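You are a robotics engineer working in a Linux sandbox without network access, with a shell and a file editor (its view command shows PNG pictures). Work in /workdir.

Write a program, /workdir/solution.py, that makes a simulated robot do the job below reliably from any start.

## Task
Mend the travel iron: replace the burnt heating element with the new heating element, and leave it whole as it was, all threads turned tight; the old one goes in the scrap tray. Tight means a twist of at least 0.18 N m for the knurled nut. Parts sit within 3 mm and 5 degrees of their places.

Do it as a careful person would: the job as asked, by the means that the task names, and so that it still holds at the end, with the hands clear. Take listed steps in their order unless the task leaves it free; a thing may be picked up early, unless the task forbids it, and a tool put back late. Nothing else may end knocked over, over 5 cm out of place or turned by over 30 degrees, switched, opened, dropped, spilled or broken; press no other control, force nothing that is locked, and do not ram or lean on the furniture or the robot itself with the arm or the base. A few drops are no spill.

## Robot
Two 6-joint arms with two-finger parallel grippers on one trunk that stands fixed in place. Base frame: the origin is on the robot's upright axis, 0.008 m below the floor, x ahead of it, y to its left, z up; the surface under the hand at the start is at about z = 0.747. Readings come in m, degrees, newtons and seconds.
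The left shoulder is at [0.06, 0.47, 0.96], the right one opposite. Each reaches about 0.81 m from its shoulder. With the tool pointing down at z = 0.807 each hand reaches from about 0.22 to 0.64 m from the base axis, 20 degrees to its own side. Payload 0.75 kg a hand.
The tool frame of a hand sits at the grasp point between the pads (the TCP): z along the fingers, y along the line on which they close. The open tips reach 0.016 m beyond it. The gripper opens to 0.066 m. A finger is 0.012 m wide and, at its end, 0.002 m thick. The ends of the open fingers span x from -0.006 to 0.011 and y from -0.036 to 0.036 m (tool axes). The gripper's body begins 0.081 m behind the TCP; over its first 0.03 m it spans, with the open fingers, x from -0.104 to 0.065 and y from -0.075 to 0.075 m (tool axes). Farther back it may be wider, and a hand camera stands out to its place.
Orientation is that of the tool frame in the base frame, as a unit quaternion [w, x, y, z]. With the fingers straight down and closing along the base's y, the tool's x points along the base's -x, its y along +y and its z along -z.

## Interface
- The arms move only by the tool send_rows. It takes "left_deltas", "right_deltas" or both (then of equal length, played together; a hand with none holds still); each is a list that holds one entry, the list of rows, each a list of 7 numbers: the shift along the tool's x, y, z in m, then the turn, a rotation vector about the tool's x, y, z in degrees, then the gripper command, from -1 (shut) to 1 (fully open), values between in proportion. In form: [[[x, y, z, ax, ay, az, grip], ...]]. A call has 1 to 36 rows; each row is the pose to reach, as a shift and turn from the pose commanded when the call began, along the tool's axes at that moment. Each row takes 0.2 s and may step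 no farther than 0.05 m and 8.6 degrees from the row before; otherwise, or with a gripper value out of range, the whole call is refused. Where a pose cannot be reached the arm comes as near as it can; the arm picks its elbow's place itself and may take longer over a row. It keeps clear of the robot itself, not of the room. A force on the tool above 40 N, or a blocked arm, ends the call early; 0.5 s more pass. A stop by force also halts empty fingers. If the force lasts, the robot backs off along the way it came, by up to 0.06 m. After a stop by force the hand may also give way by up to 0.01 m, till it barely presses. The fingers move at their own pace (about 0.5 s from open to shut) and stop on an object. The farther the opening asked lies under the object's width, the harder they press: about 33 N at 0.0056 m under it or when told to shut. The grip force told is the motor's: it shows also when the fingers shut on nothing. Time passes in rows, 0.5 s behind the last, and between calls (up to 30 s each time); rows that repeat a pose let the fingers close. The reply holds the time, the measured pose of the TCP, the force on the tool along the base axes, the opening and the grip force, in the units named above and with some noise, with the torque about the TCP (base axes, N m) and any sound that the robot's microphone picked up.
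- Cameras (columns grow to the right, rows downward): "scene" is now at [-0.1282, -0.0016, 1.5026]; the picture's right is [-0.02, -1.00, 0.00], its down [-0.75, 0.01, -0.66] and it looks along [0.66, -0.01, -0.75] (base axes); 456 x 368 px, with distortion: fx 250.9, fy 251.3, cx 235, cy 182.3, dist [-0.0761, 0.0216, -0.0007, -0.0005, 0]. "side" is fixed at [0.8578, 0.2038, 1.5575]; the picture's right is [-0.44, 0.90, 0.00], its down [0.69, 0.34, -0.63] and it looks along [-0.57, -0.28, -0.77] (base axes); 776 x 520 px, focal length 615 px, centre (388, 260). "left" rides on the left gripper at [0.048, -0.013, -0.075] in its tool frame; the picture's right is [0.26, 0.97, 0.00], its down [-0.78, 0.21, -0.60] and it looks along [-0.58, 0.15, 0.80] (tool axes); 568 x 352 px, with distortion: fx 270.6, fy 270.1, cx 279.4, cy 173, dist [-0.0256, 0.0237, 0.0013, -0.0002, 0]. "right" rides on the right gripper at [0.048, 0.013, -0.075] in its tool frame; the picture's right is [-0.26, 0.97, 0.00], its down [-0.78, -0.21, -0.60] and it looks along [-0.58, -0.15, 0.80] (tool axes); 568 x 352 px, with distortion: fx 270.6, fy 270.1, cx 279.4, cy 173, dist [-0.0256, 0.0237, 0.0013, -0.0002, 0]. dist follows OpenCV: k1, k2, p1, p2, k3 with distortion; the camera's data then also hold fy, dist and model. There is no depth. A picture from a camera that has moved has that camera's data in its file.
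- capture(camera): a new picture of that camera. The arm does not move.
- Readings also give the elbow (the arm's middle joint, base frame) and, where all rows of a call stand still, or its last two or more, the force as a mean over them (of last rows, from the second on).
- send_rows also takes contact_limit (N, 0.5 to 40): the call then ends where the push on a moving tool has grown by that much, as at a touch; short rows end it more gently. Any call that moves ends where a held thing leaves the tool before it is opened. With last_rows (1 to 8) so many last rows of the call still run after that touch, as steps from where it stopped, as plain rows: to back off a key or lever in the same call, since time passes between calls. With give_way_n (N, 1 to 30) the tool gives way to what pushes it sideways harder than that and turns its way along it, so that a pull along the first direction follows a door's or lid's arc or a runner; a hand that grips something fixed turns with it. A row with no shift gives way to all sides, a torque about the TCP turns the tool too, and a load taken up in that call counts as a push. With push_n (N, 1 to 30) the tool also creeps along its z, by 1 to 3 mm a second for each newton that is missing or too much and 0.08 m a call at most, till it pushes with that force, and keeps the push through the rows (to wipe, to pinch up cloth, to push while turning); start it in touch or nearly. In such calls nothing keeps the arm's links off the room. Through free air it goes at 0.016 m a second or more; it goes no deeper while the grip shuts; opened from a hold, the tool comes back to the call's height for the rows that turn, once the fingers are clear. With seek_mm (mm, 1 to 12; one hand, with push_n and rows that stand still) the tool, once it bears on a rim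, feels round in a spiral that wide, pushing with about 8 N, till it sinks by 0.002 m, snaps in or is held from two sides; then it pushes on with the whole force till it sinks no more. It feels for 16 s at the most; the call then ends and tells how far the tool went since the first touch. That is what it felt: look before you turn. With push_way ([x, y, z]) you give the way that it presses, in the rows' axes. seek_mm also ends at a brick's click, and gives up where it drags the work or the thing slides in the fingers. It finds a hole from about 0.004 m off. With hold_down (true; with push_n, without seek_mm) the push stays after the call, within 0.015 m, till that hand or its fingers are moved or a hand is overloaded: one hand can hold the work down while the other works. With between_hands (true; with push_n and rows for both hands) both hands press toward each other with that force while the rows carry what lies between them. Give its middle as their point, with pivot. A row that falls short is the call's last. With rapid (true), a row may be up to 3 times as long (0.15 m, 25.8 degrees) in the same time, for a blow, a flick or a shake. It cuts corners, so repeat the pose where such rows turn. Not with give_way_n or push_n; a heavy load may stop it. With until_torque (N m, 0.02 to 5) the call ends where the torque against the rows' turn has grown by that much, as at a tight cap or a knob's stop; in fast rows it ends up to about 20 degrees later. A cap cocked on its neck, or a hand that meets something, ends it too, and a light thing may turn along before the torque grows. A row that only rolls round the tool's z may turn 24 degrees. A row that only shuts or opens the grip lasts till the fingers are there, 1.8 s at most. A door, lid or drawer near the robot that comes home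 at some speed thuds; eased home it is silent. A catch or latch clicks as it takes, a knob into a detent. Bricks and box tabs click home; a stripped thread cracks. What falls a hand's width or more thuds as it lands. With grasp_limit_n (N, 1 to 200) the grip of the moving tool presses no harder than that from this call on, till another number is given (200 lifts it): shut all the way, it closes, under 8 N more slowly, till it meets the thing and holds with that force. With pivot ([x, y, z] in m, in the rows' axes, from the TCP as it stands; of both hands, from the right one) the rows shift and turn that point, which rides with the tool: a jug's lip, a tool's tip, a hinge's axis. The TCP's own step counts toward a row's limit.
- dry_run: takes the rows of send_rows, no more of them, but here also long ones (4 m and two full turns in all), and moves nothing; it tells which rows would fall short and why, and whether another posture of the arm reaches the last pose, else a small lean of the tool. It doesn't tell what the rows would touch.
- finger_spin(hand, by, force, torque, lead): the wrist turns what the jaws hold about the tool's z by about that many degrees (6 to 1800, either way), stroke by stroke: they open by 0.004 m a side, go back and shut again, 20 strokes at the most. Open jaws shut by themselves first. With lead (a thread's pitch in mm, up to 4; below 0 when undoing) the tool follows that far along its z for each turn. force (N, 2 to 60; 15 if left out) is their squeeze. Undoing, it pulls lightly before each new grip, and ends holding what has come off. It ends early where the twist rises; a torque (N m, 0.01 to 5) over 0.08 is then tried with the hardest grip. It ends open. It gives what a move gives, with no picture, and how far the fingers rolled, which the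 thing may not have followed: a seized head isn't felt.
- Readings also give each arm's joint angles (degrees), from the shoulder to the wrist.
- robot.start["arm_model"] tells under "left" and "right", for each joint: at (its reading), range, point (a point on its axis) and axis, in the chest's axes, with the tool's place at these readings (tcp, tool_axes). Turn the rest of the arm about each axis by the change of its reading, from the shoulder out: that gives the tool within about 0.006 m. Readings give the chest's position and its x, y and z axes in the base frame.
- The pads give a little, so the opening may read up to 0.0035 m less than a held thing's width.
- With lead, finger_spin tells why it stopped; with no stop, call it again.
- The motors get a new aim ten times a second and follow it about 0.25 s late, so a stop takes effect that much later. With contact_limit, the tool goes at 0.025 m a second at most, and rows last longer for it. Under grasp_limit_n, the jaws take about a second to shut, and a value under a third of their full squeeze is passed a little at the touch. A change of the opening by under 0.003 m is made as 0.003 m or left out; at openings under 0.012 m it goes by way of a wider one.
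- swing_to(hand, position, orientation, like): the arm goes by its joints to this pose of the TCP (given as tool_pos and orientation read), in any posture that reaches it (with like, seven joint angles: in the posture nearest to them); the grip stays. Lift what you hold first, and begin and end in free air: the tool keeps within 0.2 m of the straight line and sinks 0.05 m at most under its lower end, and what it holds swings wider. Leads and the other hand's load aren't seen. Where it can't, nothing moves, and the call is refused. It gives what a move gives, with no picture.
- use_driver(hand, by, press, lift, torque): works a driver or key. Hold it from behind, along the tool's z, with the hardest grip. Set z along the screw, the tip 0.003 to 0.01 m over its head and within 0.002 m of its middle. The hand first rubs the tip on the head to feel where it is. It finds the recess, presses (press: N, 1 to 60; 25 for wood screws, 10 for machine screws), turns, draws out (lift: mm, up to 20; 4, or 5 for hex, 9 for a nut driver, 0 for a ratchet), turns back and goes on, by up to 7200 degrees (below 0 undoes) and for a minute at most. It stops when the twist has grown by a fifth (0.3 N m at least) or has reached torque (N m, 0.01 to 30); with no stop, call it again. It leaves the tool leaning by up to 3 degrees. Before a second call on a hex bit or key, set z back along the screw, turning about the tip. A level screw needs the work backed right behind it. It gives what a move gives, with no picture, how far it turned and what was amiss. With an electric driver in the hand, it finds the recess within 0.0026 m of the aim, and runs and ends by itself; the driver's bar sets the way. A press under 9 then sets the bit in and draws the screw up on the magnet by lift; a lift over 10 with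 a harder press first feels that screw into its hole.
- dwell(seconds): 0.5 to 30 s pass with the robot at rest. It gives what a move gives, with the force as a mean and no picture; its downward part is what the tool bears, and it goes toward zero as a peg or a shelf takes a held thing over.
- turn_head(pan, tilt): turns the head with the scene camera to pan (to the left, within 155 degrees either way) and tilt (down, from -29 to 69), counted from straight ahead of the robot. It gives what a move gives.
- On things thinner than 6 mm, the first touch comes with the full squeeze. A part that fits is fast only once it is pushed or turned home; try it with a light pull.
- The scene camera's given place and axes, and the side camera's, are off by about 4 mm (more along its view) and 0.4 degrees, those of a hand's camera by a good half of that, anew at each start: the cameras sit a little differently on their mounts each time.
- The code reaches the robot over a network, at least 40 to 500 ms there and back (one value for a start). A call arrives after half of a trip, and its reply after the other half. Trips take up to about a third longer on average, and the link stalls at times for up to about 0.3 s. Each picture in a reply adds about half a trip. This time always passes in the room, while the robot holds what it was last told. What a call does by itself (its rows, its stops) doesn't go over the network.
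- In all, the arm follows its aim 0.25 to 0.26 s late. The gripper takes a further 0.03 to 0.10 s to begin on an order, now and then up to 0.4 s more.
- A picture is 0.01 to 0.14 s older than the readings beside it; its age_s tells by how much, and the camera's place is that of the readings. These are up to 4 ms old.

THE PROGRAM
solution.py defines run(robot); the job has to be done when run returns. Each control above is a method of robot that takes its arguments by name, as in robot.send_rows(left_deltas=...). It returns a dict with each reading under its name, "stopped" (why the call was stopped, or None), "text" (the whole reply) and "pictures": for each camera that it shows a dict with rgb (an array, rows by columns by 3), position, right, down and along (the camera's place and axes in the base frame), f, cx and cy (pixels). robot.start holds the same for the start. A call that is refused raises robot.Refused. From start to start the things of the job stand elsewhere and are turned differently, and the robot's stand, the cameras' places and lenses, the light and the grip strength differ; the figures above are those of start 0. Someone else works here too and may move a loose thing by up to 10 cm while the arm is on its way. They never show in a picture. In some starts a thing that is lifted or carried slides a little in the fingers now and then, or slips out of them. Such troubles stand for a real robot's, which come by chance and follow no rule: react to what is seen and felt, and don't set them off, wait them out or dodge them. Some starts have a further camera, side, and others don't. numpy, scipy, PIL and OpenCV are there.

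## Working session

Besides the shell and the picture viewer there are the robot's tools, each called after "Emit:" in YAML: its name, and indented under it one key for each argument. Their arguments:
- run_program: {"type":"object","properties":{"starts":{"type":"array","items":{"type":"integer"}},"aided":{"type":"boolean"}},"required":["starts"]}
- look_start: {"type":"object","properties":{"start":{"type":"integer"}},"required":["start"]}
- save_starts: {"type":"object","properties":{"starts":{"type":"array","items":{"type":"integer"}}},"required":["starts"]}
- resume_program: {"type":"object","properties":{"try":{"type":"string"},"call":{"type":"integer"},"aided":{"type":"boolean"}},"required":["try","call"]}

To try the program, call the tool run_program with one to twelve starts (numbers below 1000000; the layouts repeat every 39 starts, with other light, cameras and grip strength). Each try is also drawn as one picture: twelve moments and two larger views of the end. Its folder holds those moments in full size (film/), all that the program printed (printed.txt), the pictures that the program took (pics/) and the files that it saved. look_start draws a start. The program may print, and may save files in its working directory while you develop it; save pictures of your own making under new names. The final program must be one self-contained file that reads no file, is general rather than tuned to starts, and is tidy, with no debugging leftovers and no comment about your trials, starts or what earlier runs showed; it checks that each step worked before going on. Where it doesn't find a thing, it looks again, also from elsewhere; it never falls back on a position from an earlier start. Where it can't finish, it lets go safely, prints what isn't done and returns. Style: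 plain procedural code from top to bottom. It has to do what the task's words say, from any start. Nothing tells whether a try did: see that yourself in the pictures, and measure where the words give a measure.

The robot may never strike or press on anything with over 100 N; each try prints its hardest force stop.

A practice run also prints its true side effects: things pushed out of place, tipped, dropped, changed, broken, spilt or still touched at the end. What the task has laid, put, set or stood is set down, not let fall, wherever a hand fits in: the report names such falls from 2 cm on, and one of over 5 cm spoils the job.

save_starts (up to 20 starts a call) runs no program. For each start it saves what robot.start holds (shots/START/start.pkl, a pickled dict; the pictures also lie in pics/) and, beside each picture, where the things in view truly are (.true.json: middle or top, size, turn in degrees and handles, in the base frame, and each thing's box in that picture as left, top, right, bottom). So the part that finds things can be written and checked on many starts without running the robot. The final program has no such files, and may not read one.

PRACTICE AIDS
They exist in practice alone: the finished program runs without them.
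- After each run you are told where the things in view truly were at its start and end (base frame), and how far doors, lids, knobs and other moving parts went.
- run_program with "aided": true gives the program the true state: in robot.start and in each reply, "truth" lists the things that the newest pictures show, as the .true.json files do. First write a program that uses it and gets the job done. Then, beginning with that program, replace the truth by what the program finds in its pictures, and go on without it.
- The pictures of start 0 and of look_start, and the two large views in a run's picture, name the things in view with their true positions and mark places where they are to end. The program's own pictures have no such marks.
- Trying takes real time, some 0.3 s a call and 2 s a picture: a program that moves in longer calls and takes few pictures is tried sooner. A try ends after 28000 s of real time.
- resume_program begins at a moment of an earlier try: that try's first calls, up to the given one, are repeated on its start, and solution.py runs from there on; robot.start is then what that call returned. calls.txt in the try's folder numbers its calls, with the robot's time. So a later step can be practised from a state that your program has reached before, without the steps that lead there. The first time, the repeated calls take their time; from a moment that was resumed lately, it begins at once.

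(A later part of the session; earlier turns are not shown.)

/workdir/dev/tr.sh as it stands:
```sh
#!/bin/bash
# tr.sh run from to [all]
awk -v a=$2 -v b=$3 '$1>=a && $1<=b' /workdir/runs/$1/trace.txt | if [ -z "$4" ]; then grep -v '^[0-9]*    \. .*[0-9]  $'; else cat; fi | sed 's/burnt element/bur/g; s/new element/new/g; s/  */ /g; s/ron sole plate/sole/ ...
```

```bash
cd /workdir && for r in 045_start812 045_start822; do n=$(grep -m1 ' undo_nut' runs/$r/trace.txt | cut -d' ' -f1); echo == $r $n; dev/tr.sh $r $((n+4)) $((n+32)) all | cut -c1-140; done
```

```text
== 045_start812 134
138 . r t384 [482.3 -61.7 814.8] q5 147.9 F [1.4, 2.0, 3.2] Mz -0.03 op42.8 0.0 
139 . r t386 [481.9 -62.3 814. ] q5 147.9 F [3.1, 3.1, 3.0] Mz 0.02 op42.8 0.0 
140 fit 22 sole+bur+hood+nut 0.62 [ 0.6 0.3 0.5 -0. 0. -0.1] tilt0.0 ERR [-2.8 -3.5 3.7] -1 t0
140 fit 22 nut 0.58 [-0. 0.1 0.6 0. 0. 0. ] tilt0.0 ERR [-2.4 -2.9 2.8] 12 t0
140 on pins nut 0.5875317272963088
141 . r t389 [482.4 -62.3 790.5] q5 147.7 F [-0.1, -1.3, 3.6] Mz 0.01 op42.8 0.0 
141 home_in miss [ 0.5 -0.3 0.4 -0.3 -0.1 0. ] trim [0. 0. 0. 0. 0. 0.] q [ 43.6 61.1 41.1 1.1 77.2 147.8]
142 . r t391 [482.5 -62.5 790.1] q5 147.7 F [-5.7, -4.4, 2.9] Mz -0.01 op22.3 33.2 
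143 . r t393 [474. -70.9 790.4] q5 147.8 F [15.6, 15.9, -4.0] Mz -0.02 op22.0 33.2 
144 . r t395 [473.1 -71.9 790.4] q5 147.9 F [-0.4, -0.8, -2.4] Mz 0.01 op22.0 32.1 
145 . r t398 [472.6 -73.1 790.3] q5 133.6 F [-0.1, 0.4, -1.4] Mz -0.07 op22.0 32.3 
146 . r t405 [469.7 -69.7 791. ] q5 -151.6 F [0.2, 0.2, -3.4] Mz -0.07 op21.6 30.4 
146 true avel iron hood [0.49, -0.076, 0.761] -14.0 0 [0.745, 0.777]
146 true knurled nut [0.475, -0.072, 0.78] -147.0 0 [0.774, 0.786]
147 . r t407 [470. -69.3 792. ] q5 -152.3 F [6.2, 5.3, -5.6] Mz 0.01 op21.6 30.5 
148 . r t408 [471.4 -67.9 796.3] q5 -152.3 F [2.2, 3.3, -1.7] Mz 0.0 op42.5 0.1 
149 . r t410 [471. -68.2 811.1] q5 -152.3 F [7.6, 7.3, -4.1] Mz 0.01 op42.5 0.0 
150 . swing r t411 [471. -68.2 811.1] q5 -152.3 F [6.6, 6.7, -4.7] Mz -0.02 op42.5 0.0 
151 . r t414 [471. -67.8 814.7] q5 147.6 F [6.9, 7.7, -2.8] Mz 0.02 op42.5 0.0 
152 fit 23 sole+bur+hood+nut 0.20 [ 1. 0.5 0.1 0. -0. 12.6] tilt0.0 ERR [-12.2 -14.2 3.8] -55 t0
152 TROUBLE the sole is not where it was
152 recover 
153 . r t416 [471.4 -68.1 814.7] q5 148.1 F [12.4, 12.0, -3.2] Mz 0.01 op62.6 0.1 
154 . r t419 [470.9 -68.2 872.3] q5 148.2 F [2.2, 1.7, -5.7] Mz 0.01 op62.6 0.2 
155 . r t421 [470.6 -68.5 872.4] q5 148.2 F [2.3, 3.1, -6.1] Mz -0.04 op65.9 0.1 
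155 search sole
156 . r t427 [ 384.7 -130.3 950.5] q5 17.7 F [9.5, 9.4, 0.5] Mz -0.05 op65.9 0.0 
157 . r t430 [ 373.9 -138.9 960. ] q5 1.9 F [7.9, 8.5, -0.5] Mz -0.03 op65.9 0.0 
158 . swing r t431 [ 373.8 -139. 960.2] q5 1.9 F [9.8, 8.4, 0.1] Mz 0.01 op65.9 0.1 
159 candidate 0.61 0.84 [487.8 -79.5 763.2]
159 candidate 0.61 0.85 [487.9 -79.2 762.9]
159 candidate 0.31 0.68 [455.8 -70.3 763.5]
159 candidate 0.25 0.39 [413.6 -53.7 749.8]
159 candidate 0.29 0.57 [541.9 -74.9 725.1]
159 candidate 0.27 0.51 [493.3 -74.5 751.9]
159 STEP 4 take_off nut
159 undo_nut 
160 . r t441 [460.8 -79.1 859. ] q5 131.8 F [-2.0, -1.6, 1.3] Mz -0.01 op65.9 0.0 
161 . r t444 [472.1 -72.2 847.4] q5 147.5 F [-2.4, -3.2, 1.1] Mz 0.02 op65.9 0.1 
162 . swing r t445 [472.3 -72. 847.4] q5 147.6 F [-0.2, 0.6, 1.5] Mz 0.0 op65.9 0.1 
163 fit 25 sole+bur+hood+nut 0.70 [-0.1 0.3 0.1 -0. -0. -0.2] tilt0.0 ERR [-3.2 -3.9 3.2] -0 t0
164 . r t447 [473.2 -71.8 815. ] q5 148.0 F [2.5, 1.4, 4.2] Mz 0.02 op42.8 0.0 
165 . r t448 [473.2 -71.8 815. ] q5 148.0 F [0.8, -0.1, 2.5] Mz 0.0 op42.8 0.1 
166 fit 26 sole+bur+hood+nut 0.68 [ 0.5 0.4 0.2 -0. -0. -0.1] tilt0.0 ERR [-2.7 -3.5 3.4] -1 t0
166 fit 26 nut 0.63 [-0.1 0.4 1.2 -0. -0. -0. ] tilt0.0 ERR [-3. -3.5 3. ] 132 t0
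166 on pins nut 1.1527056762968835
== 045_start822 136
140 . swing l t382 [510.6 124.7 862.6] q5 -147.4 F [-9.7, 8.3, 1.0] Mz -0.02 op66.0 0.0 
141 fit 21 sole+bur+hood+nut 0.68 [ 1.7 -0.1 -0.1 -0. -0. 0.2] tilt0.0 ERR [ 4.7 -5.5 4.1] -0 t0
142 . l t384 [512.8 122.2 832.6] q5 -147.7 F [1.1, -1.5, 2.4] Mz -0.01 op43.0 0.1 
143 . l t385 [512.7 122.2 832.6] q5 -147.7 F [1.8, -0.2, 3.7] Mz -0.01 op43.0 0.2 
144 fit 22 sole+bur+hood+nut 0.62 [-0.3 0.2 0.4 -0. -0. -0.3] tilt0.1 ERR [ 4.4 -5.4 4.5] -1 t0
144 fit 22 nut 0.65 [ 0.2 0.3 2.1 0. 0. -0. ] tilt0.1 ERR [ 4.4 -5.6 4.4] 70 t0
144 on pins nut 2.0564054917090457
145 . l t388 [511.3 123.4 806.7] q5 -147.7 F [-3.7, 3.7, 3.2] Mz 0.04 op43.0 0.1 
146 . l t390 [514.5 125. 806.2] q5 -147.2 F [0.6, -0.7, 4.1] Mz 0.01 op43.0 0.0 
147 . l t392 [512. 124.6 805.9] q5 -147.8 F [-2.5, 2.0, 1.7] Mz -0.01 op43.0 0.0 
147 home_in miss [ 0.3 -0.8 0.5 -0. -0.3 0.2] trim [-0.3 -0.4 -0.2 -0.1 -0.1 0. ] q [ 36.7 58.1 44. 1.9 81. -147.7]
148 . l t394 [512.2 124.2 805.8] q5 -147.7 F [-12.3, 9.4, 2.7] Mz -0.01 op22.5 33.2 
149 . l t395 [512.3 124.3 805.6] q5 -147.6 F [0.1, -0.1, 11.3] Mz 0.01 op22.5 33.2 
150 . l t398 [512.7 123.5 805.2] q5 -133.0 F [-10.9, 8.6, 9.0] Mz -0.06 op21.9 33.1 
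151 . l t406 [514.7 126.8 805.4] q5 152.0 F [-0.5, 1.1, 10.3] Mz -0.09 op21.6 33.3 
151 true avel iron hood [0.527, 0.109, 0.776] -40.0 0 [0.76, 0.792]
151 true knurled nut [0.514, 0.12, 0.796] -180.0 0 [0.79, 0.803]
152 . l t407 [514.6 126.8 805.4] q5 152.2 F [8.6, -5.4, 6.0] Mz -0.03 op21.6 33.1 
153 . l t408 [512.8 125.6 805. ] q5 152.3 F [0.7, -0.6, 3.3] Mz 0.01 op42.6 0.1 
154 . l t410 [512.9 125.3 825.3] q5 152.3 F [2.4, -2.0, -5.0] Mz 0.02 op42.8 0.0 
155 . swing l t411 [513. 125.3 826.1] q5 152.3 F [1.3, -0.5, -4.8] Mz 0.0 op42.8 0.1 
156 . l t414 [513.7 125. 829.3] q5 -147.0 F [6.4, -3.8, -3.4] Mz 0.03 op42.8 0.0 
157 fit 23 sole+bur+hood+nut 0.53 [ 2.6 0.1 0.4 -0. -0. -0.4] tilt0.1 ERR [ 6. -5.2 4.9] -1 t0
157 fit 23 nut 0.66 [-0.6 0. 2. 0. 0. -0. ] tilt0.1 ERR [ 5.2 -5.7 5.8] 139 t0
157 on pins nut 4.016505284644145
158 . l t417 [514. 122.5 808.4] q5 -147.6 F [-1.5, 1.4, 2.8] Mz 0.0 op42.8 0.0 
159 . l t419 [515. 124.6 807.1] q5 -147.2 F [1.3, -1.0, 3.6] Mz -0.02 op42.8 0.2 
159 home_in miss [-0. -0.7 0.7 0.3 -0.2 -0.5] trim [ 0.8 1.1 -0.5 -0. 0.1 0.3] q [ 36.5 58.5 43. 2.1 81.3 -147.2]
160 . l t421 [514.8 124.5 805.9] q5 -147.2 F [-10.5, 6.7, 3.3] Mz 0.02 op23.0 33.4 
161 . l t422 [514.9 124.5 805.8] q5 -147.2 F [-5.5, 3.9, 9.8] Mz -0.01 op23.0 32.8 
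162 . l t425 [515. 124.1 805.9] q5 -133.0 F [-9.7, 6.2, 7.8] Mz -0.06 op23.0 33.0 
163 . l t432 [517.3 125.1 806.3] q5 152.3 F [5.4, -4.1, 6.2] Mz -0.04 op23.0 33.7 
163 true avel iron hood [0.529, 0.11, 0.776] -40.0 0 [0.76, 0.792]
163 true knurled nut [0.517, 0.12, 0.797] 120.0 0 [0.791, 0.803]
164 . l t434 [517.2 125.1 806.3] q5 152.6 F [-1.8, 0.0, 2.2] Mz -0.01 op23.0 32.8 
165 . l t435 [516.3 129.1 803.6] q5 152.7 F [-10.8, 7.7, 0.0] Mz -0.01 op43.0 0.0 
166 . l t436 [519. 126.7 828.3] q5 152.7 F [3.4, -2.5, -4.9] Mz -0.01 op43.0 0.1 
167 . swing l t438 [518.4 127.1 829.5] q5 152.7 F [17.4, -12.6, -3.0] Mz 0.0 op43.0 0.1 
168 . l t441 [518.8 127.5 830. ] q5 -147.1 F [17.1, -13.5, -2.1] Mz 0.0 op43.0 0.1 
```

```bash
cd /workdir && dev/tr.sh 045_start822 169 200 all | cut -c1-140; grep -n 'TROUBLE\|STOP' runs/045_start822/trace.txt runs/045_start820/trace.txt | cut -c1-220
```

```text
169 fit 24 sole+bur+hood+nut 0.57 [ 1.1 0.4 0.2 -0. -0. -0. ] tilt0.1 ERR [ 5.1 -4.8 5. ] -1 t0
169 fit 24 nut 0.65 [-0.5 -0.1 0.3 0. -0. 0. ] tilt0.1 ERR [ 5.4 -5.4 6.2] -162 t0
169 on pins nut 4.2911732279216075
170 . l t444 [516.5 124.7 808.1] q5 -147.5 F [0.8, -0.8, 3.4] Mz -0.03 op43.0 0.0 
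170 home_in miss [-0.4 -0.3 0.1 -0. 0.3 0.1] trim [0. 0. 0. 0. 0. 0.] q [ 36.6 58.6 42.6 1.5 81.4 -147.5]
171 . l t445 [516.3 124.3 807.9] q5 -147.5 F [-1.9, 1.9, 4.3] Mz 0.01 op23.0 32.8 
172 . l t447 [516.4 124.4 807.8] q5 -147.5 F [-8.8, 6.1, 8.2] Mz 0.0 op23.0 32.8 
173 . l t450 [516.4 124. 807.9] q5 -132.9 F [-3.8, 2.5, 9.7] Mz -0.04 op23.0 33.4 
174 . l t457 [517.9 125.9 807.2] q5 152.1 F [-1.0, 1.3, 9.4] Mz -0.06 op21.6 32.9 
174 true avel iron hood [0.531, 0.109, 0.776] -40.0 0 [0.76, 0.792]
174 true knurled nut [0.518, 0.119, 0.798] 46.0 0 [0.792, 0.804]
175 . l t459 [517.7 126. 807.3] q5 152.5 F [-2.9, 2.6, 4.6] Mz -0.06 op21.6 33.0 
176 . l t460 [515.9 127.3 804.3] q5 152.5 F [-3.5, 3.2, -0.2] Mz -0.02 op42.8 0.1 
177 . l t461 [517.1 126.3 828.2] q5 152.5 F [1.7, -0.4, -5.1] Mz 0.01 op42.8 0.2 
178 . swing l t462 [517.1 126.3 828.5] q5 152.5 F [1.0, -1.2, -5.1] Mz -0.01 op42.8 0.1 
179 . l t466 [517.7 125.4 830.1] q5 -147.2 F [6.5, -4.9, -3.5] Mz -0.01 op42.8 0.1 
180 fit 25 sole+bur+hood+nut 0.57 [ 1.4 -0.7 0.1 -0. -0. 0.1] tilt0.1 ERR [ 5.4 -5.5 5.1] -1 t0
180 fit 25 nut 0.65 [-0.5 -0.1 0.5 -0. -0. -0. ] tilt0.1 ERR [ 4.7 -5. 5.8] -87 t0
180 on pins nut 4.79648476127259
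181 . l t468 [516.6 122.9 809.1] q5 -147.7 F [1.6, -1.8, 2.7] Mz -0.01 op42.8 0.0 
182 . l t471 [516.2 125.7 805.3] q5 -147.1 F [-10.7, 6.9, 1.6] Mz 0.02 op42.8 0.0 
183 . l t473 [516.8 123.7 805.4] q5 -147.3 F [6.5, -4.8, 1.1] Mz -0.01 op42.8 0.1 
184 . l t475 [518.4 122.8 810.8] q5 -147.4 F [-4.0, 3.5, 2.0] Mz -0.01 op42.8 0.1 
185 . l t477 [519.1 122.8 809.3] q5 -147.7 F [-3.6, 1.2, 2.3] Mz 0.01 op42.8 0.1 
186 . l t479 [518.5 123.2 809.2] q5 -147.3 F [-2.4, 2.1, 2.5] Mz -0.02 op42.8 0.0 
187 . l t482 [517.1 124.5 810.3] q5 -147.7 F [-3.8, 3.0, 2.0] Mz -0.02 op42.8 0.0 
187 home_in miss [ 0.3 -0.8 -1.5 0.2 0.2 0.2] trim [ 0.6 0.1 2.1 -0.1 -0.2 -0.1] q [ 36.5 58.5 42.4 1.7 81.6 -147.7]
188 . l t483 [516.8 124.3 809.8] q5 -147.7 F [-8.1, 5.3, 2.5] Mz -0.03 op23.0 32.8 
189 . l t484 [516.9 124.3 809.8] q5 -147.7 F [-7.5, 5.1, 5.7] Mz 0.02 op23.0 33.1 
190 . l t487 [516.9 123.6 809.5] q5 -133.0 F [-13.2, 9.2, 9.8] Mz -0.03 op23.0 33.4 
191 . l t495 [519.1 125.3 809.7] q5 152.1 F [3.3, -3.7, 11.5] Mz -0.03 op23.0 32.7 
191 true avel iron hood [0.531, 0.109, 0.776] -40.0 0 [0.76, 0.792]
191 true knurled nut [0.519, 0.119, 0.799] -13.0 0 [0.793, 0.805]
192 . l t496 [519.1 125.2 809.8] q5 152.2 F [-8.0, 4.8, 5.4] Mz -0.06 op23.0 33.3 
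193 . l t498 [518.6 125.8 807.7] q5 152.4 F [-8.0, 7.1, 1.6] Mz -0.04 op43.0 0.1 
194 . l t499 [519. 125.9 832.5] q5 152.4 F [0.6, -0.5, -5.0] Mz 0.01 op43.0 0.0 
195 . swing l t500 [519.8 125.5 833.4] q5 152.4 F [0.1, 0.7, -4.1] Mz 0.0 op43.0 0.0 
196 . l t503 [520.3 125.6 833.1] q5 -147.4 F [14.0, -10.2, -2.2] Mz 0.01 op43.0 0.0 
197 fit 26 sole+bur+hood+nut 0.56 [ 0.8 0.2 0.2 -0. -0. -0. ] tilt0.2 ERR [ 5.3 -5.3 5.3] -1 t0
197 fit 26 nut 0.65 [-0.4 -0.1 0.7 -0. -0. -0. ] tilt0.2 ERR [ 4.7 -4.9 5.7] -28 t0
197 on pins nut 5.486363115961845
198 . l t506 [519.3 123.3 810.8] q5 -147.7 F [1.1, -0.3, 2.5] Mz -0.02 op43.0 0.0 
199 . l t508 [517.2 125. 808.7] q5 -147.1 F [-2.8, 1.8, 2.7] Mz -0.04 op43.0 0.0 
200 . l t510 [517.6 122.5 808.8] q5 -147.5 F [0.5, 0.1, 2.9] Mz 0.01 op43.0 0.0 
runs/045_start822/trace.txt:331:212 TROUBLE the sole is not where it was
runs/045_start822/trace.txt:449:286    . send_ l t700 [512.9 146.  833.8] q5 -61.9 F [-8.3, 5.0, -1.3] Mz -0.01 op0.0 25.8 STOP stopped in row 9 (left hand): the held thing left the tool; the commanded pose is now the me
runs/045_start822/trace.txt:450:286 TROUBLE stopped in row 9 (left hand): the held thing left the tool; the commanded pose is now the measured one
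runs/045_start822/trace.txt:635:395 TROUBLE the fingers met something on their way to the new element
runs/045_start822/trace.txt:690:421    . send_ l t968 [285.4 -37.6 792.6] q5 -9.7 F [2.8, -5.4, 0.3] Mz 0.03 op0.0 25.9 STOP stopped in row 8 (left hand): the held thing left the tool; the commanded pose is now the measu
runs/045_start822/trace.txt:691:421 TROUBLE stopped in row 8 (left hand): the held thing left the tool; the commanded pose is now the measured one
runs/045_start822/trace.txt:823:497    . send_ l t1120 [508.3 434.8 811.3] q5 8.0 F [-4.9, -1.0, -0.1] Mz 0.05 op0.0 25.7 STOP stopped in row 8 (left hand): the held thing left the tool; the commanded pose is now the mea
runs/045_start822/trace.txt:824:497 TROUBLE stopped in row 8 (left hand): the held thing left the tool; the commanded pose is now the measured one
runs/045_start822/trace.txt:1186:732    . send_ l t1597 [518.6 127.9 804.7] q5 140.3 F [-4.6, 3.3, 1.5] Mz -0.01 op23.0 33.5 STOP stopped in row 3 (left hand): the torque grew by the amount asked; the commanded pose is n
runs/045_start822/trace.txt:1296:784    . send_ l t1680 [512.8 129.5 805.4] q5 -27.7 F [1.5, -1.4, 0.0] Mz -0.2 op21.6 33.1 STOP stopped in row 23 (left hand): the torque grew by the amount asked; the commanded pose is n
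runs/045_start820/trace.txt:658:415 TROUBLE the new element doesn't reach its seat
runs/045_start820/trace.txt:662:416    . send_ l t937 [447.6  67.7 789.3] q5 -22.6 F [1.0, -0.5, 0.6] Mz 0.0 op55.4 33.5 STOP stopped in row 6 (left hand): the force on the tool passed its limit at 40 N (the readings are
runs/045_start820/trace.txt:826:516    . send_ l t1118 [409.8 480.9 795.3] q5 -3.0 F [1.9, 0.5, 0.5] Mz 0.0 op0.0 24.0 STOP stopped in row 8 (left hand): the held thing left the tool; the commanded pose is now the measur
runs/045_start820/trace.txt:827:516 TROUBLE stopped in row 8 (left hand): the held thing left the tool; the commanded pose is now the measured one
runs/045_start820/trace.txt:1050:646    . send_ l t1398 [439.9  83.2 793. ] q5 -81.7 F [1.2, -0.6, 2.2] Mz -0.06 op25.2 28.3 STOP stopped in row 29 (left hand): the torque grew by the amount asked; the commanded pose is 
runs/045_start820/trace.txt:1083:669    . send_ l t1455 [438.   85.7 793.1] q5 -144.3 F [-0.3, 0.8, 3.3] Mz -0.11 op26.7 33.6 STOP stopped in row 36 (left hand): the torque grew by the amount asked; the commanded pose is
runs/045_start820/trace.txt:1177:710    . send_ l t1518 [438.6  83.4 792.9] q5 -99.5 F [0.8, -0.7, 4.9] Mz -0.11 op25.2 32.7 STOP stopped in row 32 (left hand): the torque grew by the amount asked; the commanded pose is 
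runs/045_start820/trace.txt:1276:756    . send_ l t1591 [439.2  81.1 793. ] q5 -71.8 F [2.5, -1.0, 2.0] Mz -0.24 op25.0 33.7 STOP stopped in row 27 (left hand): the torque grew by the amount asked; the commanded pose is 
```

```bash
cd /workdir && dev/tr.sh 045_start822 201 212 all | cut -c1-140; echo; dev/tr.sh 045_start822 385 395 all | cut -c1-140; echo; dev/tr.sh 045_start820 402 420 all | cut -c1-150
```

```text
201 . l t513 [518.7 124.5 809.6] q5 -147.4 F [1.0, -0.4, 3.6] Mz -0.01 op43.0 0.1 
201 home_in miss [-0.4 -0.6 0. -0.1 0.2 -0.1] trim [ 0.1 0.4 -0.1 0.1 0. -0.1] q [ 36.5 59.2 41. 1.4 82.4 -147.3]
202 . l t514 [518.6 124.2 809.5] q5 -147.4 F [1.5, -1.3, 3.1] Mz -0.01 op23.0 33.1 
203 . l t516 [508.8 131.9 809.5] q5 -147.7 F [17.2, -13.7, -3.5] Mz 0.03 op23.0 32.8 
204 . l t518 [508.7 132. 809.5] q5 -147.8 F [5.0, -4.6, -0.5] Mz -0.01 op23.0 33.0 
205 . l t521 [507.5 132.7 809.5] q5 -133.3 F [-0.5, 0.3, 0.1] Mz -0.08 op23.0 33.5 
206 . l t528 [510.9 137. 809.9] q5 152.0 F [-1.8, 3.1, -0.5] Mz -0.06 op23.0 32.9 
206 true avel iron hood [0.513, 0.148, 0.776] 81.0 0 [0.76, 0.792]
206 true knurled nut [0.51, 0.132, 0.799] -76.0 0 [0.793, 0.805]
207 . l t530 [510.7 137.1 809.9] q5 152.3 F [0.1, 0.2, -5.5] Mz -0.01 op23.0 33.1 
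208 . l t531 [510.7 137.1 809.9] q5 152.4 F [0.0, 0.9, -2.8] Mz 0.0 op43.0 0.0 
209 . l t532 [512.7 135.5 832.8] q5 152.4 F [13.9, -9.6, -3.0] Mz -0.03 op43.0 0.0 
210 . swing l t533 [512.1 135.9 832.1] q5 152.4 F [17.0, -11.6, -2.0] Mz -0.02 op43.0 0.0 
211 . l t537 [512.4 135. 834.3] q5 -147.4 F [6.5, -5.6, -1.2] Mz -0.02 op43.0 0.1 
212 fit 27 sole+bur+hood+nut 0.21 [-0.8 3.7 0.1 0. -0. -6.7] tilt0.2 ERR [ 13. -32.9 5.4] -129 t0
212 TROUBLE the sole is not where it was
212 recover 

385 . l t891 [514.1 174.5 827.6] q5 -65.1 F [-11.2, 7.3, 0.4] Mz 0.05 op66.0 0.0 
386 . swing l t892 [513.8 174.2 827.2] q5 -65.1 F [-11.3, 7.4, -0.3] Mz 0.04 op66.0 0.0 
387 fit 54 sole 0.72 [-0.3 -0.5 -0.3 0. -0. 0. ] tilt0.1 ERR [ 4.8 -5.2 4.2] -0 t0
387 take_hold left new 
388 . l t897 [326.3 33.6 815.7] q5 -18.7 F [-1.0, 0.5, 3.2] Mz -0.04 op66.0 0.0 
389 . swing l t898 [326.3 33.6 815.6] q5 -18.7 F [0.3, 0.7, 2.4] Mz -0.04 op66.0 0.0 
390 fit 55 new 0.70 [-0.3 0.2 0.4 -0. -0.3 -0. ] tilt0.3 ERR [ 2.3 -4.6 4. ] -1 t0
390 fit 55 new 0.70 [ 1.9 -6.3 -11.6 0.1 -0.2 -0. ] tilt0.3 ERR [ 2.3 -4.6 4.1] -1 t0
390 fit 55 new 0.70 [ 4. -12.8 -23.5 0.1 -0.2 -0. ] tilt0.3 ERR [ 2.3 -4.6 4.2] -1 t0
390 fit 55 new 0.70 [-0.3 0.2 0.4 -0. -0.3 -0. ] tilt0.3 ERR [ 2.3 -4.6 4. ] -1 t0
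390 fit 55 new 0.70 [-0. 0. 0. 0. 0. -0.] tilt0.3 ERR [ 2.3 -4.6 4.1] -1 t0
390 fit 55 new 0.70 [-0. -0. -0. -0. -0. -0.] tilt0.3 ERR [ 2.3 -4.6 4.1] -1 t0
390 fit 55 new 0.70 [ 0. -0. -0.1 -0.1 -0. -0. ] tilt0.3 ERR [ 2.3 -4.6 4.1] -1 t0
390 fit 55 new 0.70 [-0.3 0.2 0.2 -0.1 -0. -0. ] tilt0.1 ERR [ 2.4 -4.7 3.9] -1 t0
391 . l t901 [333.3 4.6 792.5] q5 -17.7 F [-6.7, 11.0, 2.0] Mz -0.03 op66.0 0.1 
392 . l t903 [331.7 4.5 780.4] q5 -17.5 F [2.2, -2.4, 3.4] Mz -0.01 op66.0 0.0 
392 home_in miss [-0.6 0.1 -1. -0.1 0.2 0.2] trim [0. 0. 0. 0. 0. 0.] q [ 59.2 50.4 64.2 1.4 66.2 -17.4]
393 . l t904 [331.4 4.9 776.8] q5 -17.4 F [-0.8, -0.7, 3.0] Mz 0.01 op66.0 0.0 
394 . l t906 [331.1 4.8 776.1] q5 -17.6 F [-1.9, 4.1, 6.5] Mz -0.09 op66.0 0.0 
395 . l t907 [331.3 4.4 776. ] q5 -18.1 F [-6.2, 10.1, 14.0] Mz -0.15 op66.0 0.0 
395 TROUBLE the fingers met something on their way to the new
395 recover 
395 search new

402 . l t916 [457.8 60.3 808.4] q5 -22.9 F [1.6, -1.1, 11.9] Mz -0.01 op59.2 32.7 
402 entered new 1 48.2 [ 2.7 1.1 48.2 0.4 -0.4 -0.1]
402 true eating element [0.456, 0.057, 0.799] -68.0 1 [0.79, 0.808]
402 true avel iron hood [0.41, 0.481, 0.749] 0.0 0 [0.731, 0.767]
403 . l t917 [456.6 61. 810. ] q5 -22.9 F [-1.3, 1.3, -6.7] Mz -0.01 op59.0 33.1 
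404 . l t918 [455.2 62.6 827.1] q5 -23.0 F [-0.8, -0.8, 2.0] Mz 0.02 op59.0 32.7 
405 . swing l t919 [455.2 62.6 827.1] q5 -23.0 F [0.9, -0.5, 2.5] Mz -0.01 op59.0 32.5 
406 fit 55 new 0.53 [-0.5 1.2 0.1 0.6 0.2 -0.2] tilt0.6 ERR [ 2.6 -1.1 2.2] -0 t2
406 fit 55 new 0.60 [ 0. -0. 0. 1.8 0.8 0.1] tilt2.1 ERR [ 3.1 -2.3 2.1] -0 t2
407 . l t922 [457.2 62.9 812.2] q5 -23.4 F [-0.1, -1.6, 1.4] Mz -0.03 op59.0 32.3 
407 home_in miss [ 0.5 -0.2 1. -0.1 -0. 0.4] trim [0. 0. 0. 0. 0. 0.] q [ 45. 54.9 48.9 2.1 76.8 -23.4]
407 true eating element [0.456, 0.059, 0.803] -68.0 1 [0.794, 0.811]
407 true avel iron hood [0.41, 0.481, 0.749] 0.0 0 [0.731, 0.767]
408 . l t924 [456.4 62.8 803.6] q5 -23.5 F [0.1, 0.0, 2.9] Mz 0.0 op59.0 32.6 
408 touched 48.2 [-1.6 0.6 43.6 -0.2 0.1 -0.5]
409 . l t925 [456.5 62.7 801.7] q5 -23.4 F [1.4, -1.4, 2.9] Mz -0.02 op59.0 33.0 
410 . l t926 [456.6 62.4 799.6] q5 -23.4 F [0.1, -1.6, 2.4] Mz 0.03 op59.0 32.9 
410 entered new 2 48.2 [-1.1 0.7 39.6 -0. -0.1 -0.4]
410 true eating element [0.455, 0.059, 0.789] -68.0 7 [0.772, 0.806]
410 true avel iron hood [0.41, 0.481, 0.749] 0.0 0 [0.731, 0.767]
411 . l t927 [456.6 62.4 799.5] q5 -23.4 F [1.1, -1.1, 2.3] Mz 0.01 op59.0 32.3 
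412 . l t930 [460.1 57.2 789.2] q5 -23.1 F [-13.3, 14.3, 25.6] Mz -0.06 op58.8 31.0 
413 . l t932 [460.9 55.3 785.3] q5 -22.8 F [-9.4, 10.3, 22.6] Mz -0.07 op58.0 29.0 
414 . l t934 [461.3 54.2 779.6] q5 -22.8 F [-7.5, 7.9, 20.8] Mz 0.0 op55.4 32.2 
415 . l t935 [461.4 54.2 779.4] q5 -22.8 F [-8.9, 9.0, 23.1] Mz 0.03 op55.4 32.9 
415 height new 18.956219246220133
415 TROUBLE the new doesn't reach its seat
415 recover 
415 park left
415 set_down left 
416 . l t937 [447.6 67.7 789.3] q5 -22.6 F [1.0, -0.5, 0.6] Mz 0.0 op55.4 33.5 STOP stopped in row 6 (left hand): the force on the tool passed its lim
416 recover 
416 park left
416 set_down left 
417 . swing l t938 [447.2 68. 789.8] q5 -22.6 F [-8.6, 7.6, -1.8] Mz -0.03 op55.4 33.3 
418 . l t944 [556.5 239.9 830.1] q5 76.1 F [-14.4, 6.8, -0.6] Mz -0.01 op55.2 32.8 
419 . l t947 [565.9 252.2 770.6] q5 84.2 F [2.4, -1.3, 1.9] Mz -0.04 op55.2 32.2 
420 . swing l t948 [565.9 252.2 770.6] q5 84.2 F [1.5, -0.7, 2.0] Mz -0.01 op55.2 33.4 
```

```bash
cd /workdir && cat src/f_seeing.py src/j_job.py
```

```text
# ---------------------------------------------------------------- seeing

# How far off a guess may be: shift and turn along the base axes or, in the hand, the tool's.
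LEVEL = np.array([0.008, 0.008, 0.0002, 0.05, 0.05, 6])
LYING = np.array([0.008, 0.008, 0.0003, 0.2, 0.2, 6])
LOOSE = np.array([0.008, 0.008, 0.008, 6, 6, 6])
ON_PINS = np.array([0.0003, 0.0003, 0.004, 0, 0, 0])
IN_HAND = np.array([0.001, 0.0005, 0.0001, 0.05, 0.2, 1])
SLIDING = np.array([0.005, 0.0005, 0.004, 0.5, 10, 2])
# The share of its contours that a part must show where it is expected.
CONVINCING = {**dict.fromkeys(MODELS, 0.45), "sole": 0.39, "burnt element": 0.38}


def lose(cell, name, words):
    """Note that a part, or the iron with it, has to be searched for. Gives the trouble to raise."""
    cell.lost.add("sole" if name in cell.stack else name)
    return Trouble(words)


def middle_of(cell, name, pose=None):
    return apply(cell.poses[name] if pose is None else pose, MIDDLES[name] * cell.size)


def fingers_seen(mount, opening):
    return [(FINGERS[side], inverse(mount) @ shift(0, side * opening / 2, 0)) for side in (1, -1)]


def parts_seen(cell, camera, poses):
    return [(MODELS[name], inverse(camera) @ pose @ scaled(cell.size)) for name, pose in poses.items()]


def hand_view(arm):
    """A new picture from the hand, with the camera's pose corrected."""
    view = make_view(arm.robot.capture(camera=arm.hand)["pictures"][arm.hand])
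    arm.joints = joints_for(arm.hand, view.pose @ inverse(arm.stated_mount))
    view.pose, view.blinds = where(arm) @ arm.mount, fingers_seen(arm.mount, arm.opening)
    return view


def fit(cell, view, poses, spread, pivot=None, blurs=COARSE):
    """Fit parts, by name and guessed pose, as one body.

    Gives their poses and the share of contour found, which is nil if they would stick in the table.
    """
    if pivot is None:
        pivot = shift(*np.mean([middle_of(cell, *part) for part in poses.items()], 0))
    others = view.blinds + parts_seen(cell, view.pose, {name: cell.poses[name] for name in cell.stack if name not in poses})

    def placed(x):
        change = pivot @ to_pose(x * spread) @ inverse(pivot)
        return {name: change @ pose for name, pose in poses.items()}

    x, (samples,) = align([view], lambda x: parts_seen(cell, view.pose, placed(x)) + others, blurs)
    weight = samples.weight * (samples.body < len(poses))
    if any(cloud(cell, *part)[:, 2].min() < cell.table - 0.02 for part in placed(x).items() if part[0] not in cell.stack):
        return poses, 0
    return placed(x), weight @ samples.support / (weight.sum() + 3)


def lying(cell, name, spot, attitude):
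    """The part's pose on the table, turned so, with its middle over the spot."""
    sized = attitude @ scaled(cell.size)
    lowest = apply(sized, MODELS[name].points)[:, 2].min()
    return shift(*(spot[:2] - apply(sized, MIDDLES[name])[:2]), cell.table - lowest) @ attitude


def settled(cell, name, pose):
    """The pose flat on the table that this one comes close to, or None."""
    for face in FACES[name]:
        rest = lying(cell, name, middle_of(cell, name, pose), turn("z", yaw_of(pose @ inverse(face))) @ face)
        if length(apply(rest - pose, MODELS[name].points)).max() < 0.005:
            return rest


def clearly_better(name, share, plain_share):
    """Whether a freer fit beats the plain one. Glints on the nut's chamfer easily pass for a tilt."""
    return share > plain_share + (0.25 if name == "nut" and plain_share > CONVINCING[name] else 0.07)


def see_load(cell, arm):
    """Take a picture and find how the held part sits in the fingers. Gives the view."""
    view, name = hand_view(arm), arm.held
    fits = [fit(cell, view, {name: where(arm) @ arm.hold}, spread, where(arm) @ shift(0, 0, 0.008))
            for spread in (IN_HAND, SLIDING)]
    poses, share = fits[int(clearly_better(name, fits[1][1], fits[0][1]))]
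    view.shows_load = share > CONVINCING[name]
    if view.shows_load:
        arm.hold = inverse(where(arm)) @ poses[name]
    view.blinds += parts_seen(cell, view.pose, poses)
    return view


def nearer(cell, view, name, pose, height):
    """The part's pose moved toward the camera till it is that much higher."""
    to_camera = view.pose[:3, 3] - middle_of(cell, name, pose)
    return shift(*to_camera * height / to_camera[2]) @ pose


def fit_loose(cell, view, name):
    """Fit a part that may lie any way. A coarse fit can stick to inner edges, so begin from several distances."""
    guesses = [{name: nearer(cell, view, name, cell.poses[name], height)} for height in (0, 0.012, 0.024)]
    fits = [fit(cell, view, poses, LOOSE) for poses in guesses]
    fits += [fit(cell, view, poses, LOOSE, blurs=FINE) for poses in guesses[:1] + [poses for poses, _ in fits]]
    return max(fits, key=lambda found: found[1])


def locate(cell, arm, name):
    """Find a part with the hand's camera, from where the hand is. The iron is found as a whole."""
    view = see_load(cell, arm) if arm.held else hand_view(arm)
    if name in cell.stack:
        poses, share = fit(cell, view, {part: cell.poses[part] for part in cell.stack}, LEVEL)
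    else:
        poses, share = fit_loose(cell, view, name)
        for rest in (settled(cell, name, cell.poses[name]), settled(cell, name, poses[name])):
            if rest is not None:
                level, level_share = fit(cell, view, {name: rest}, LYING)
                if not clearly_better(name, share, level_share):
                    poses, share = level, level_share
                    break
    if share < CONVINCING[name]:
        raise lose(cell, name, f"the {name} is not where it was")
    cell.poses.update(poses)
    return view


def height_on_pins(cell, arm, name):
    """See how high over its seat the topmost part of the iron stands."""
    view = locate(cell, arm, "sole")
    poses, share = fit(cell, view, {name: cell.poses[name]}, ON_PINS)
    if share < CONVINCING[name]:
        cell.stack.remove(name)
        raise lose(cell, name, f"the {name} is not on the iron")
    height = gap(cell.poses["sole"], poses[name])[2]
    cell.poses[name] = raised(cell.poses["sole"], height if height > 0.002 else 0)
    LOG('on pins', name, height * 1e3)
    return height


def fit_mount(arm, views):
    """Find how the camera truly sits on the hand, from the outlines of the open fingers."""
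    def mount(x):
        return arm.stated_mount @ to_pose(x * [0.002, 0.002, 0.003, 0.25, 0.25, 0.25])

    x, _ = align(views, lambda x: fingers_seen(mount(x), WIDEST))
    arm.mount = mount(x)


def fit_offsets(cell, sightings, touches):
    """Find the joints' offsets and the iron's size and place.

    Sightings are (arm, joints, the iron's pose in the camera if its size were 1), touches of the table (arm, joints).
    A sighting that is at odds with the rest is struck out.
    """
    middle, guess = shift(0, 0, 0.04), cell.poses["sole"]
    guess = shift(*guess[:2, 3], cell.table) @ turn("z", yaw_of(guess))

    def unpack(x):
        offsets = dict(zip(HANDS, x[:12].reshape(2, 6) * [1, 0.5, 0.7, 2, 2, 2.5]))
        return offsets, 1 + 0.06 * x[12], nudged(guess, [*x[13:16] * 0.015, 0, 0, x[16] * 10])

    def misses(x):
        offsets, size, iron = unpack(x)
        seen = [gap(iron @ middle, tool_at(arm.hand, joints + offsets[arm.hand]) @ arm.mount
                    @ scaled(size) @ pose @ scaled(1 / size) @ middle) / [0.0005, 0.0005, 0.0006, 0.25, 0.25, 0.25]
                for arm, joints, pose in sightings]
        felt = [gap(iron, tool_at(arm.hand, joints + offsets[arm.hand]) @ TIPS)[2] / 0.0002 for arm, joints in touches]
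        return np.r_[np.ravel(seen), felt]

    x = least_squares(lambda x: np.r_[misses(x), x], np.zeros(17), loss="soft_l1", f_scale=2).x
    sighted = np.abs(misses(x))[:6 * len(sightings)]
    if sighted.max() > 6 and len(sightings) > 8:
        del sightings[sighted.argmax() // 6]
        return fit_offsets(cell, sightings, touches)
    if np.abs(misses(x)).max() > 10:
        raise Trouble("the measures of the iron disagree")
    offsets, cell.size, iron = unpack(x)
    for arm in cell.arms:
        arm.offsets = offsets[arm.hand]
    cell.table = iron[2, 3]
    cell.poses.update({name: iron for name in cell.stack})


# ---------------------------------------------------------------- the job

def survey(cell, name):
    search(cell, name)
    map_table(cell, head_view(cell))


STEPS = (
    ("finding the iron", search, "sole"),
    ("measuring the arms against the iron", calibrate, "sole"),
    ("finding the new element", survey, "new element"),
    ("pulling the handle off", take_off, "handle"),
    ("undoing the nut", take_off, "nut"),
    ("lifting the hood off", take_off, "hood"),
    ("putting the burnt element in the scrap tray", scrap, "burnt element"),
    ("fitting the new element", put_on, "new element"),
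    ("fitting the hood", put_on, "hood"),
    ("starting the nut on its thread", put_on, "nut"),
    ("turning the nut tight", tighten, "nut"),
    ("pressing the handle home", put_on, "handle"),
)


def begin(robot):
    cell = Record(robot=robot, arms=[], poses={}, size=1.0, table=0.745, lost=set(), tray=None, clutter=np.zeros((0, 3)),
                  probes=0, failed_grasps=[], stack=["sole", "burnt element", "hood", "nut", "handle"])
    for hand in HANDS:
        arm = Record(robot=robot, hand=hand, offsets=np.zeros(6), slack=0, grip=WIDEST, held=None, heard="", barred=[])
        note(arm, robot.start)
        halt_here(arm)
        arm.mount = arm.stated_mount = inverse(where(arm)) @ make_view(robot.start["pictures"][hand]).pose
        cell.arms.append(arm)
    return cell


def on_pins(cell, name):
    own = inverse(cell.poses["sole"]) @ cell.poses[name]
    off = apply(own - np.eye(4), MIDDLES[name] * cell.size)
    return (length(off[:2]) < 0.005 and abs(off[2]) < (0.012 if name in ("nut", "handle") else 0.004)
            and tilt_of(own) < 10 and (name == "nut" or abs(yaw_of(own)) < 5))


def empty_hand(cell, arm):
    if arm.held and grips(cell, arm, arm.held, 0.014):
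        park(cell, arm)
    elif arm.grip < WIDEST:
        cell.lost |= {arm.held} - {None}
        let_go(cell, arm)


def recover(cell):
    """After trouble, empty the hands and find what has been lost."""
    for arm in cell.arms:
        empty_hand(cell, arm)
    for name in [name for name in MODELS if name in cell.lost]:
        search(cell, name)
        if name not in cell.stack and on_pins(cell, name):
            cell.stack.append(name)
            cell.poses[name] = cell.poses["sole"]


def persist(cell, words, step, name):
    """Try a step till it works. Tells whether it did."""
    for _ in range(7):
        try:
            recover(cell)
            step(cell, name)
            return True
        except (Trouble, cell.robot.Refused) as trouble:
            print(f"While {words}: {trouble}")
    return False


def run(robot):
    cell = begin(robot)
    for number, step in enumerate(STEPS):
        if not persist(cell, *step):
            print("Not done:", "; ".join(words for words, _, _ in STEPS[number:]))
            break
    else:
        print("The iron is mended.")
    for arm in cell.arms:
        with suppress(Trouble, robot.Refused):
            empty_hand(cell, arm)
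        with suppress(Trouble, robot.Refused):
            go_home(cell, arm)
```

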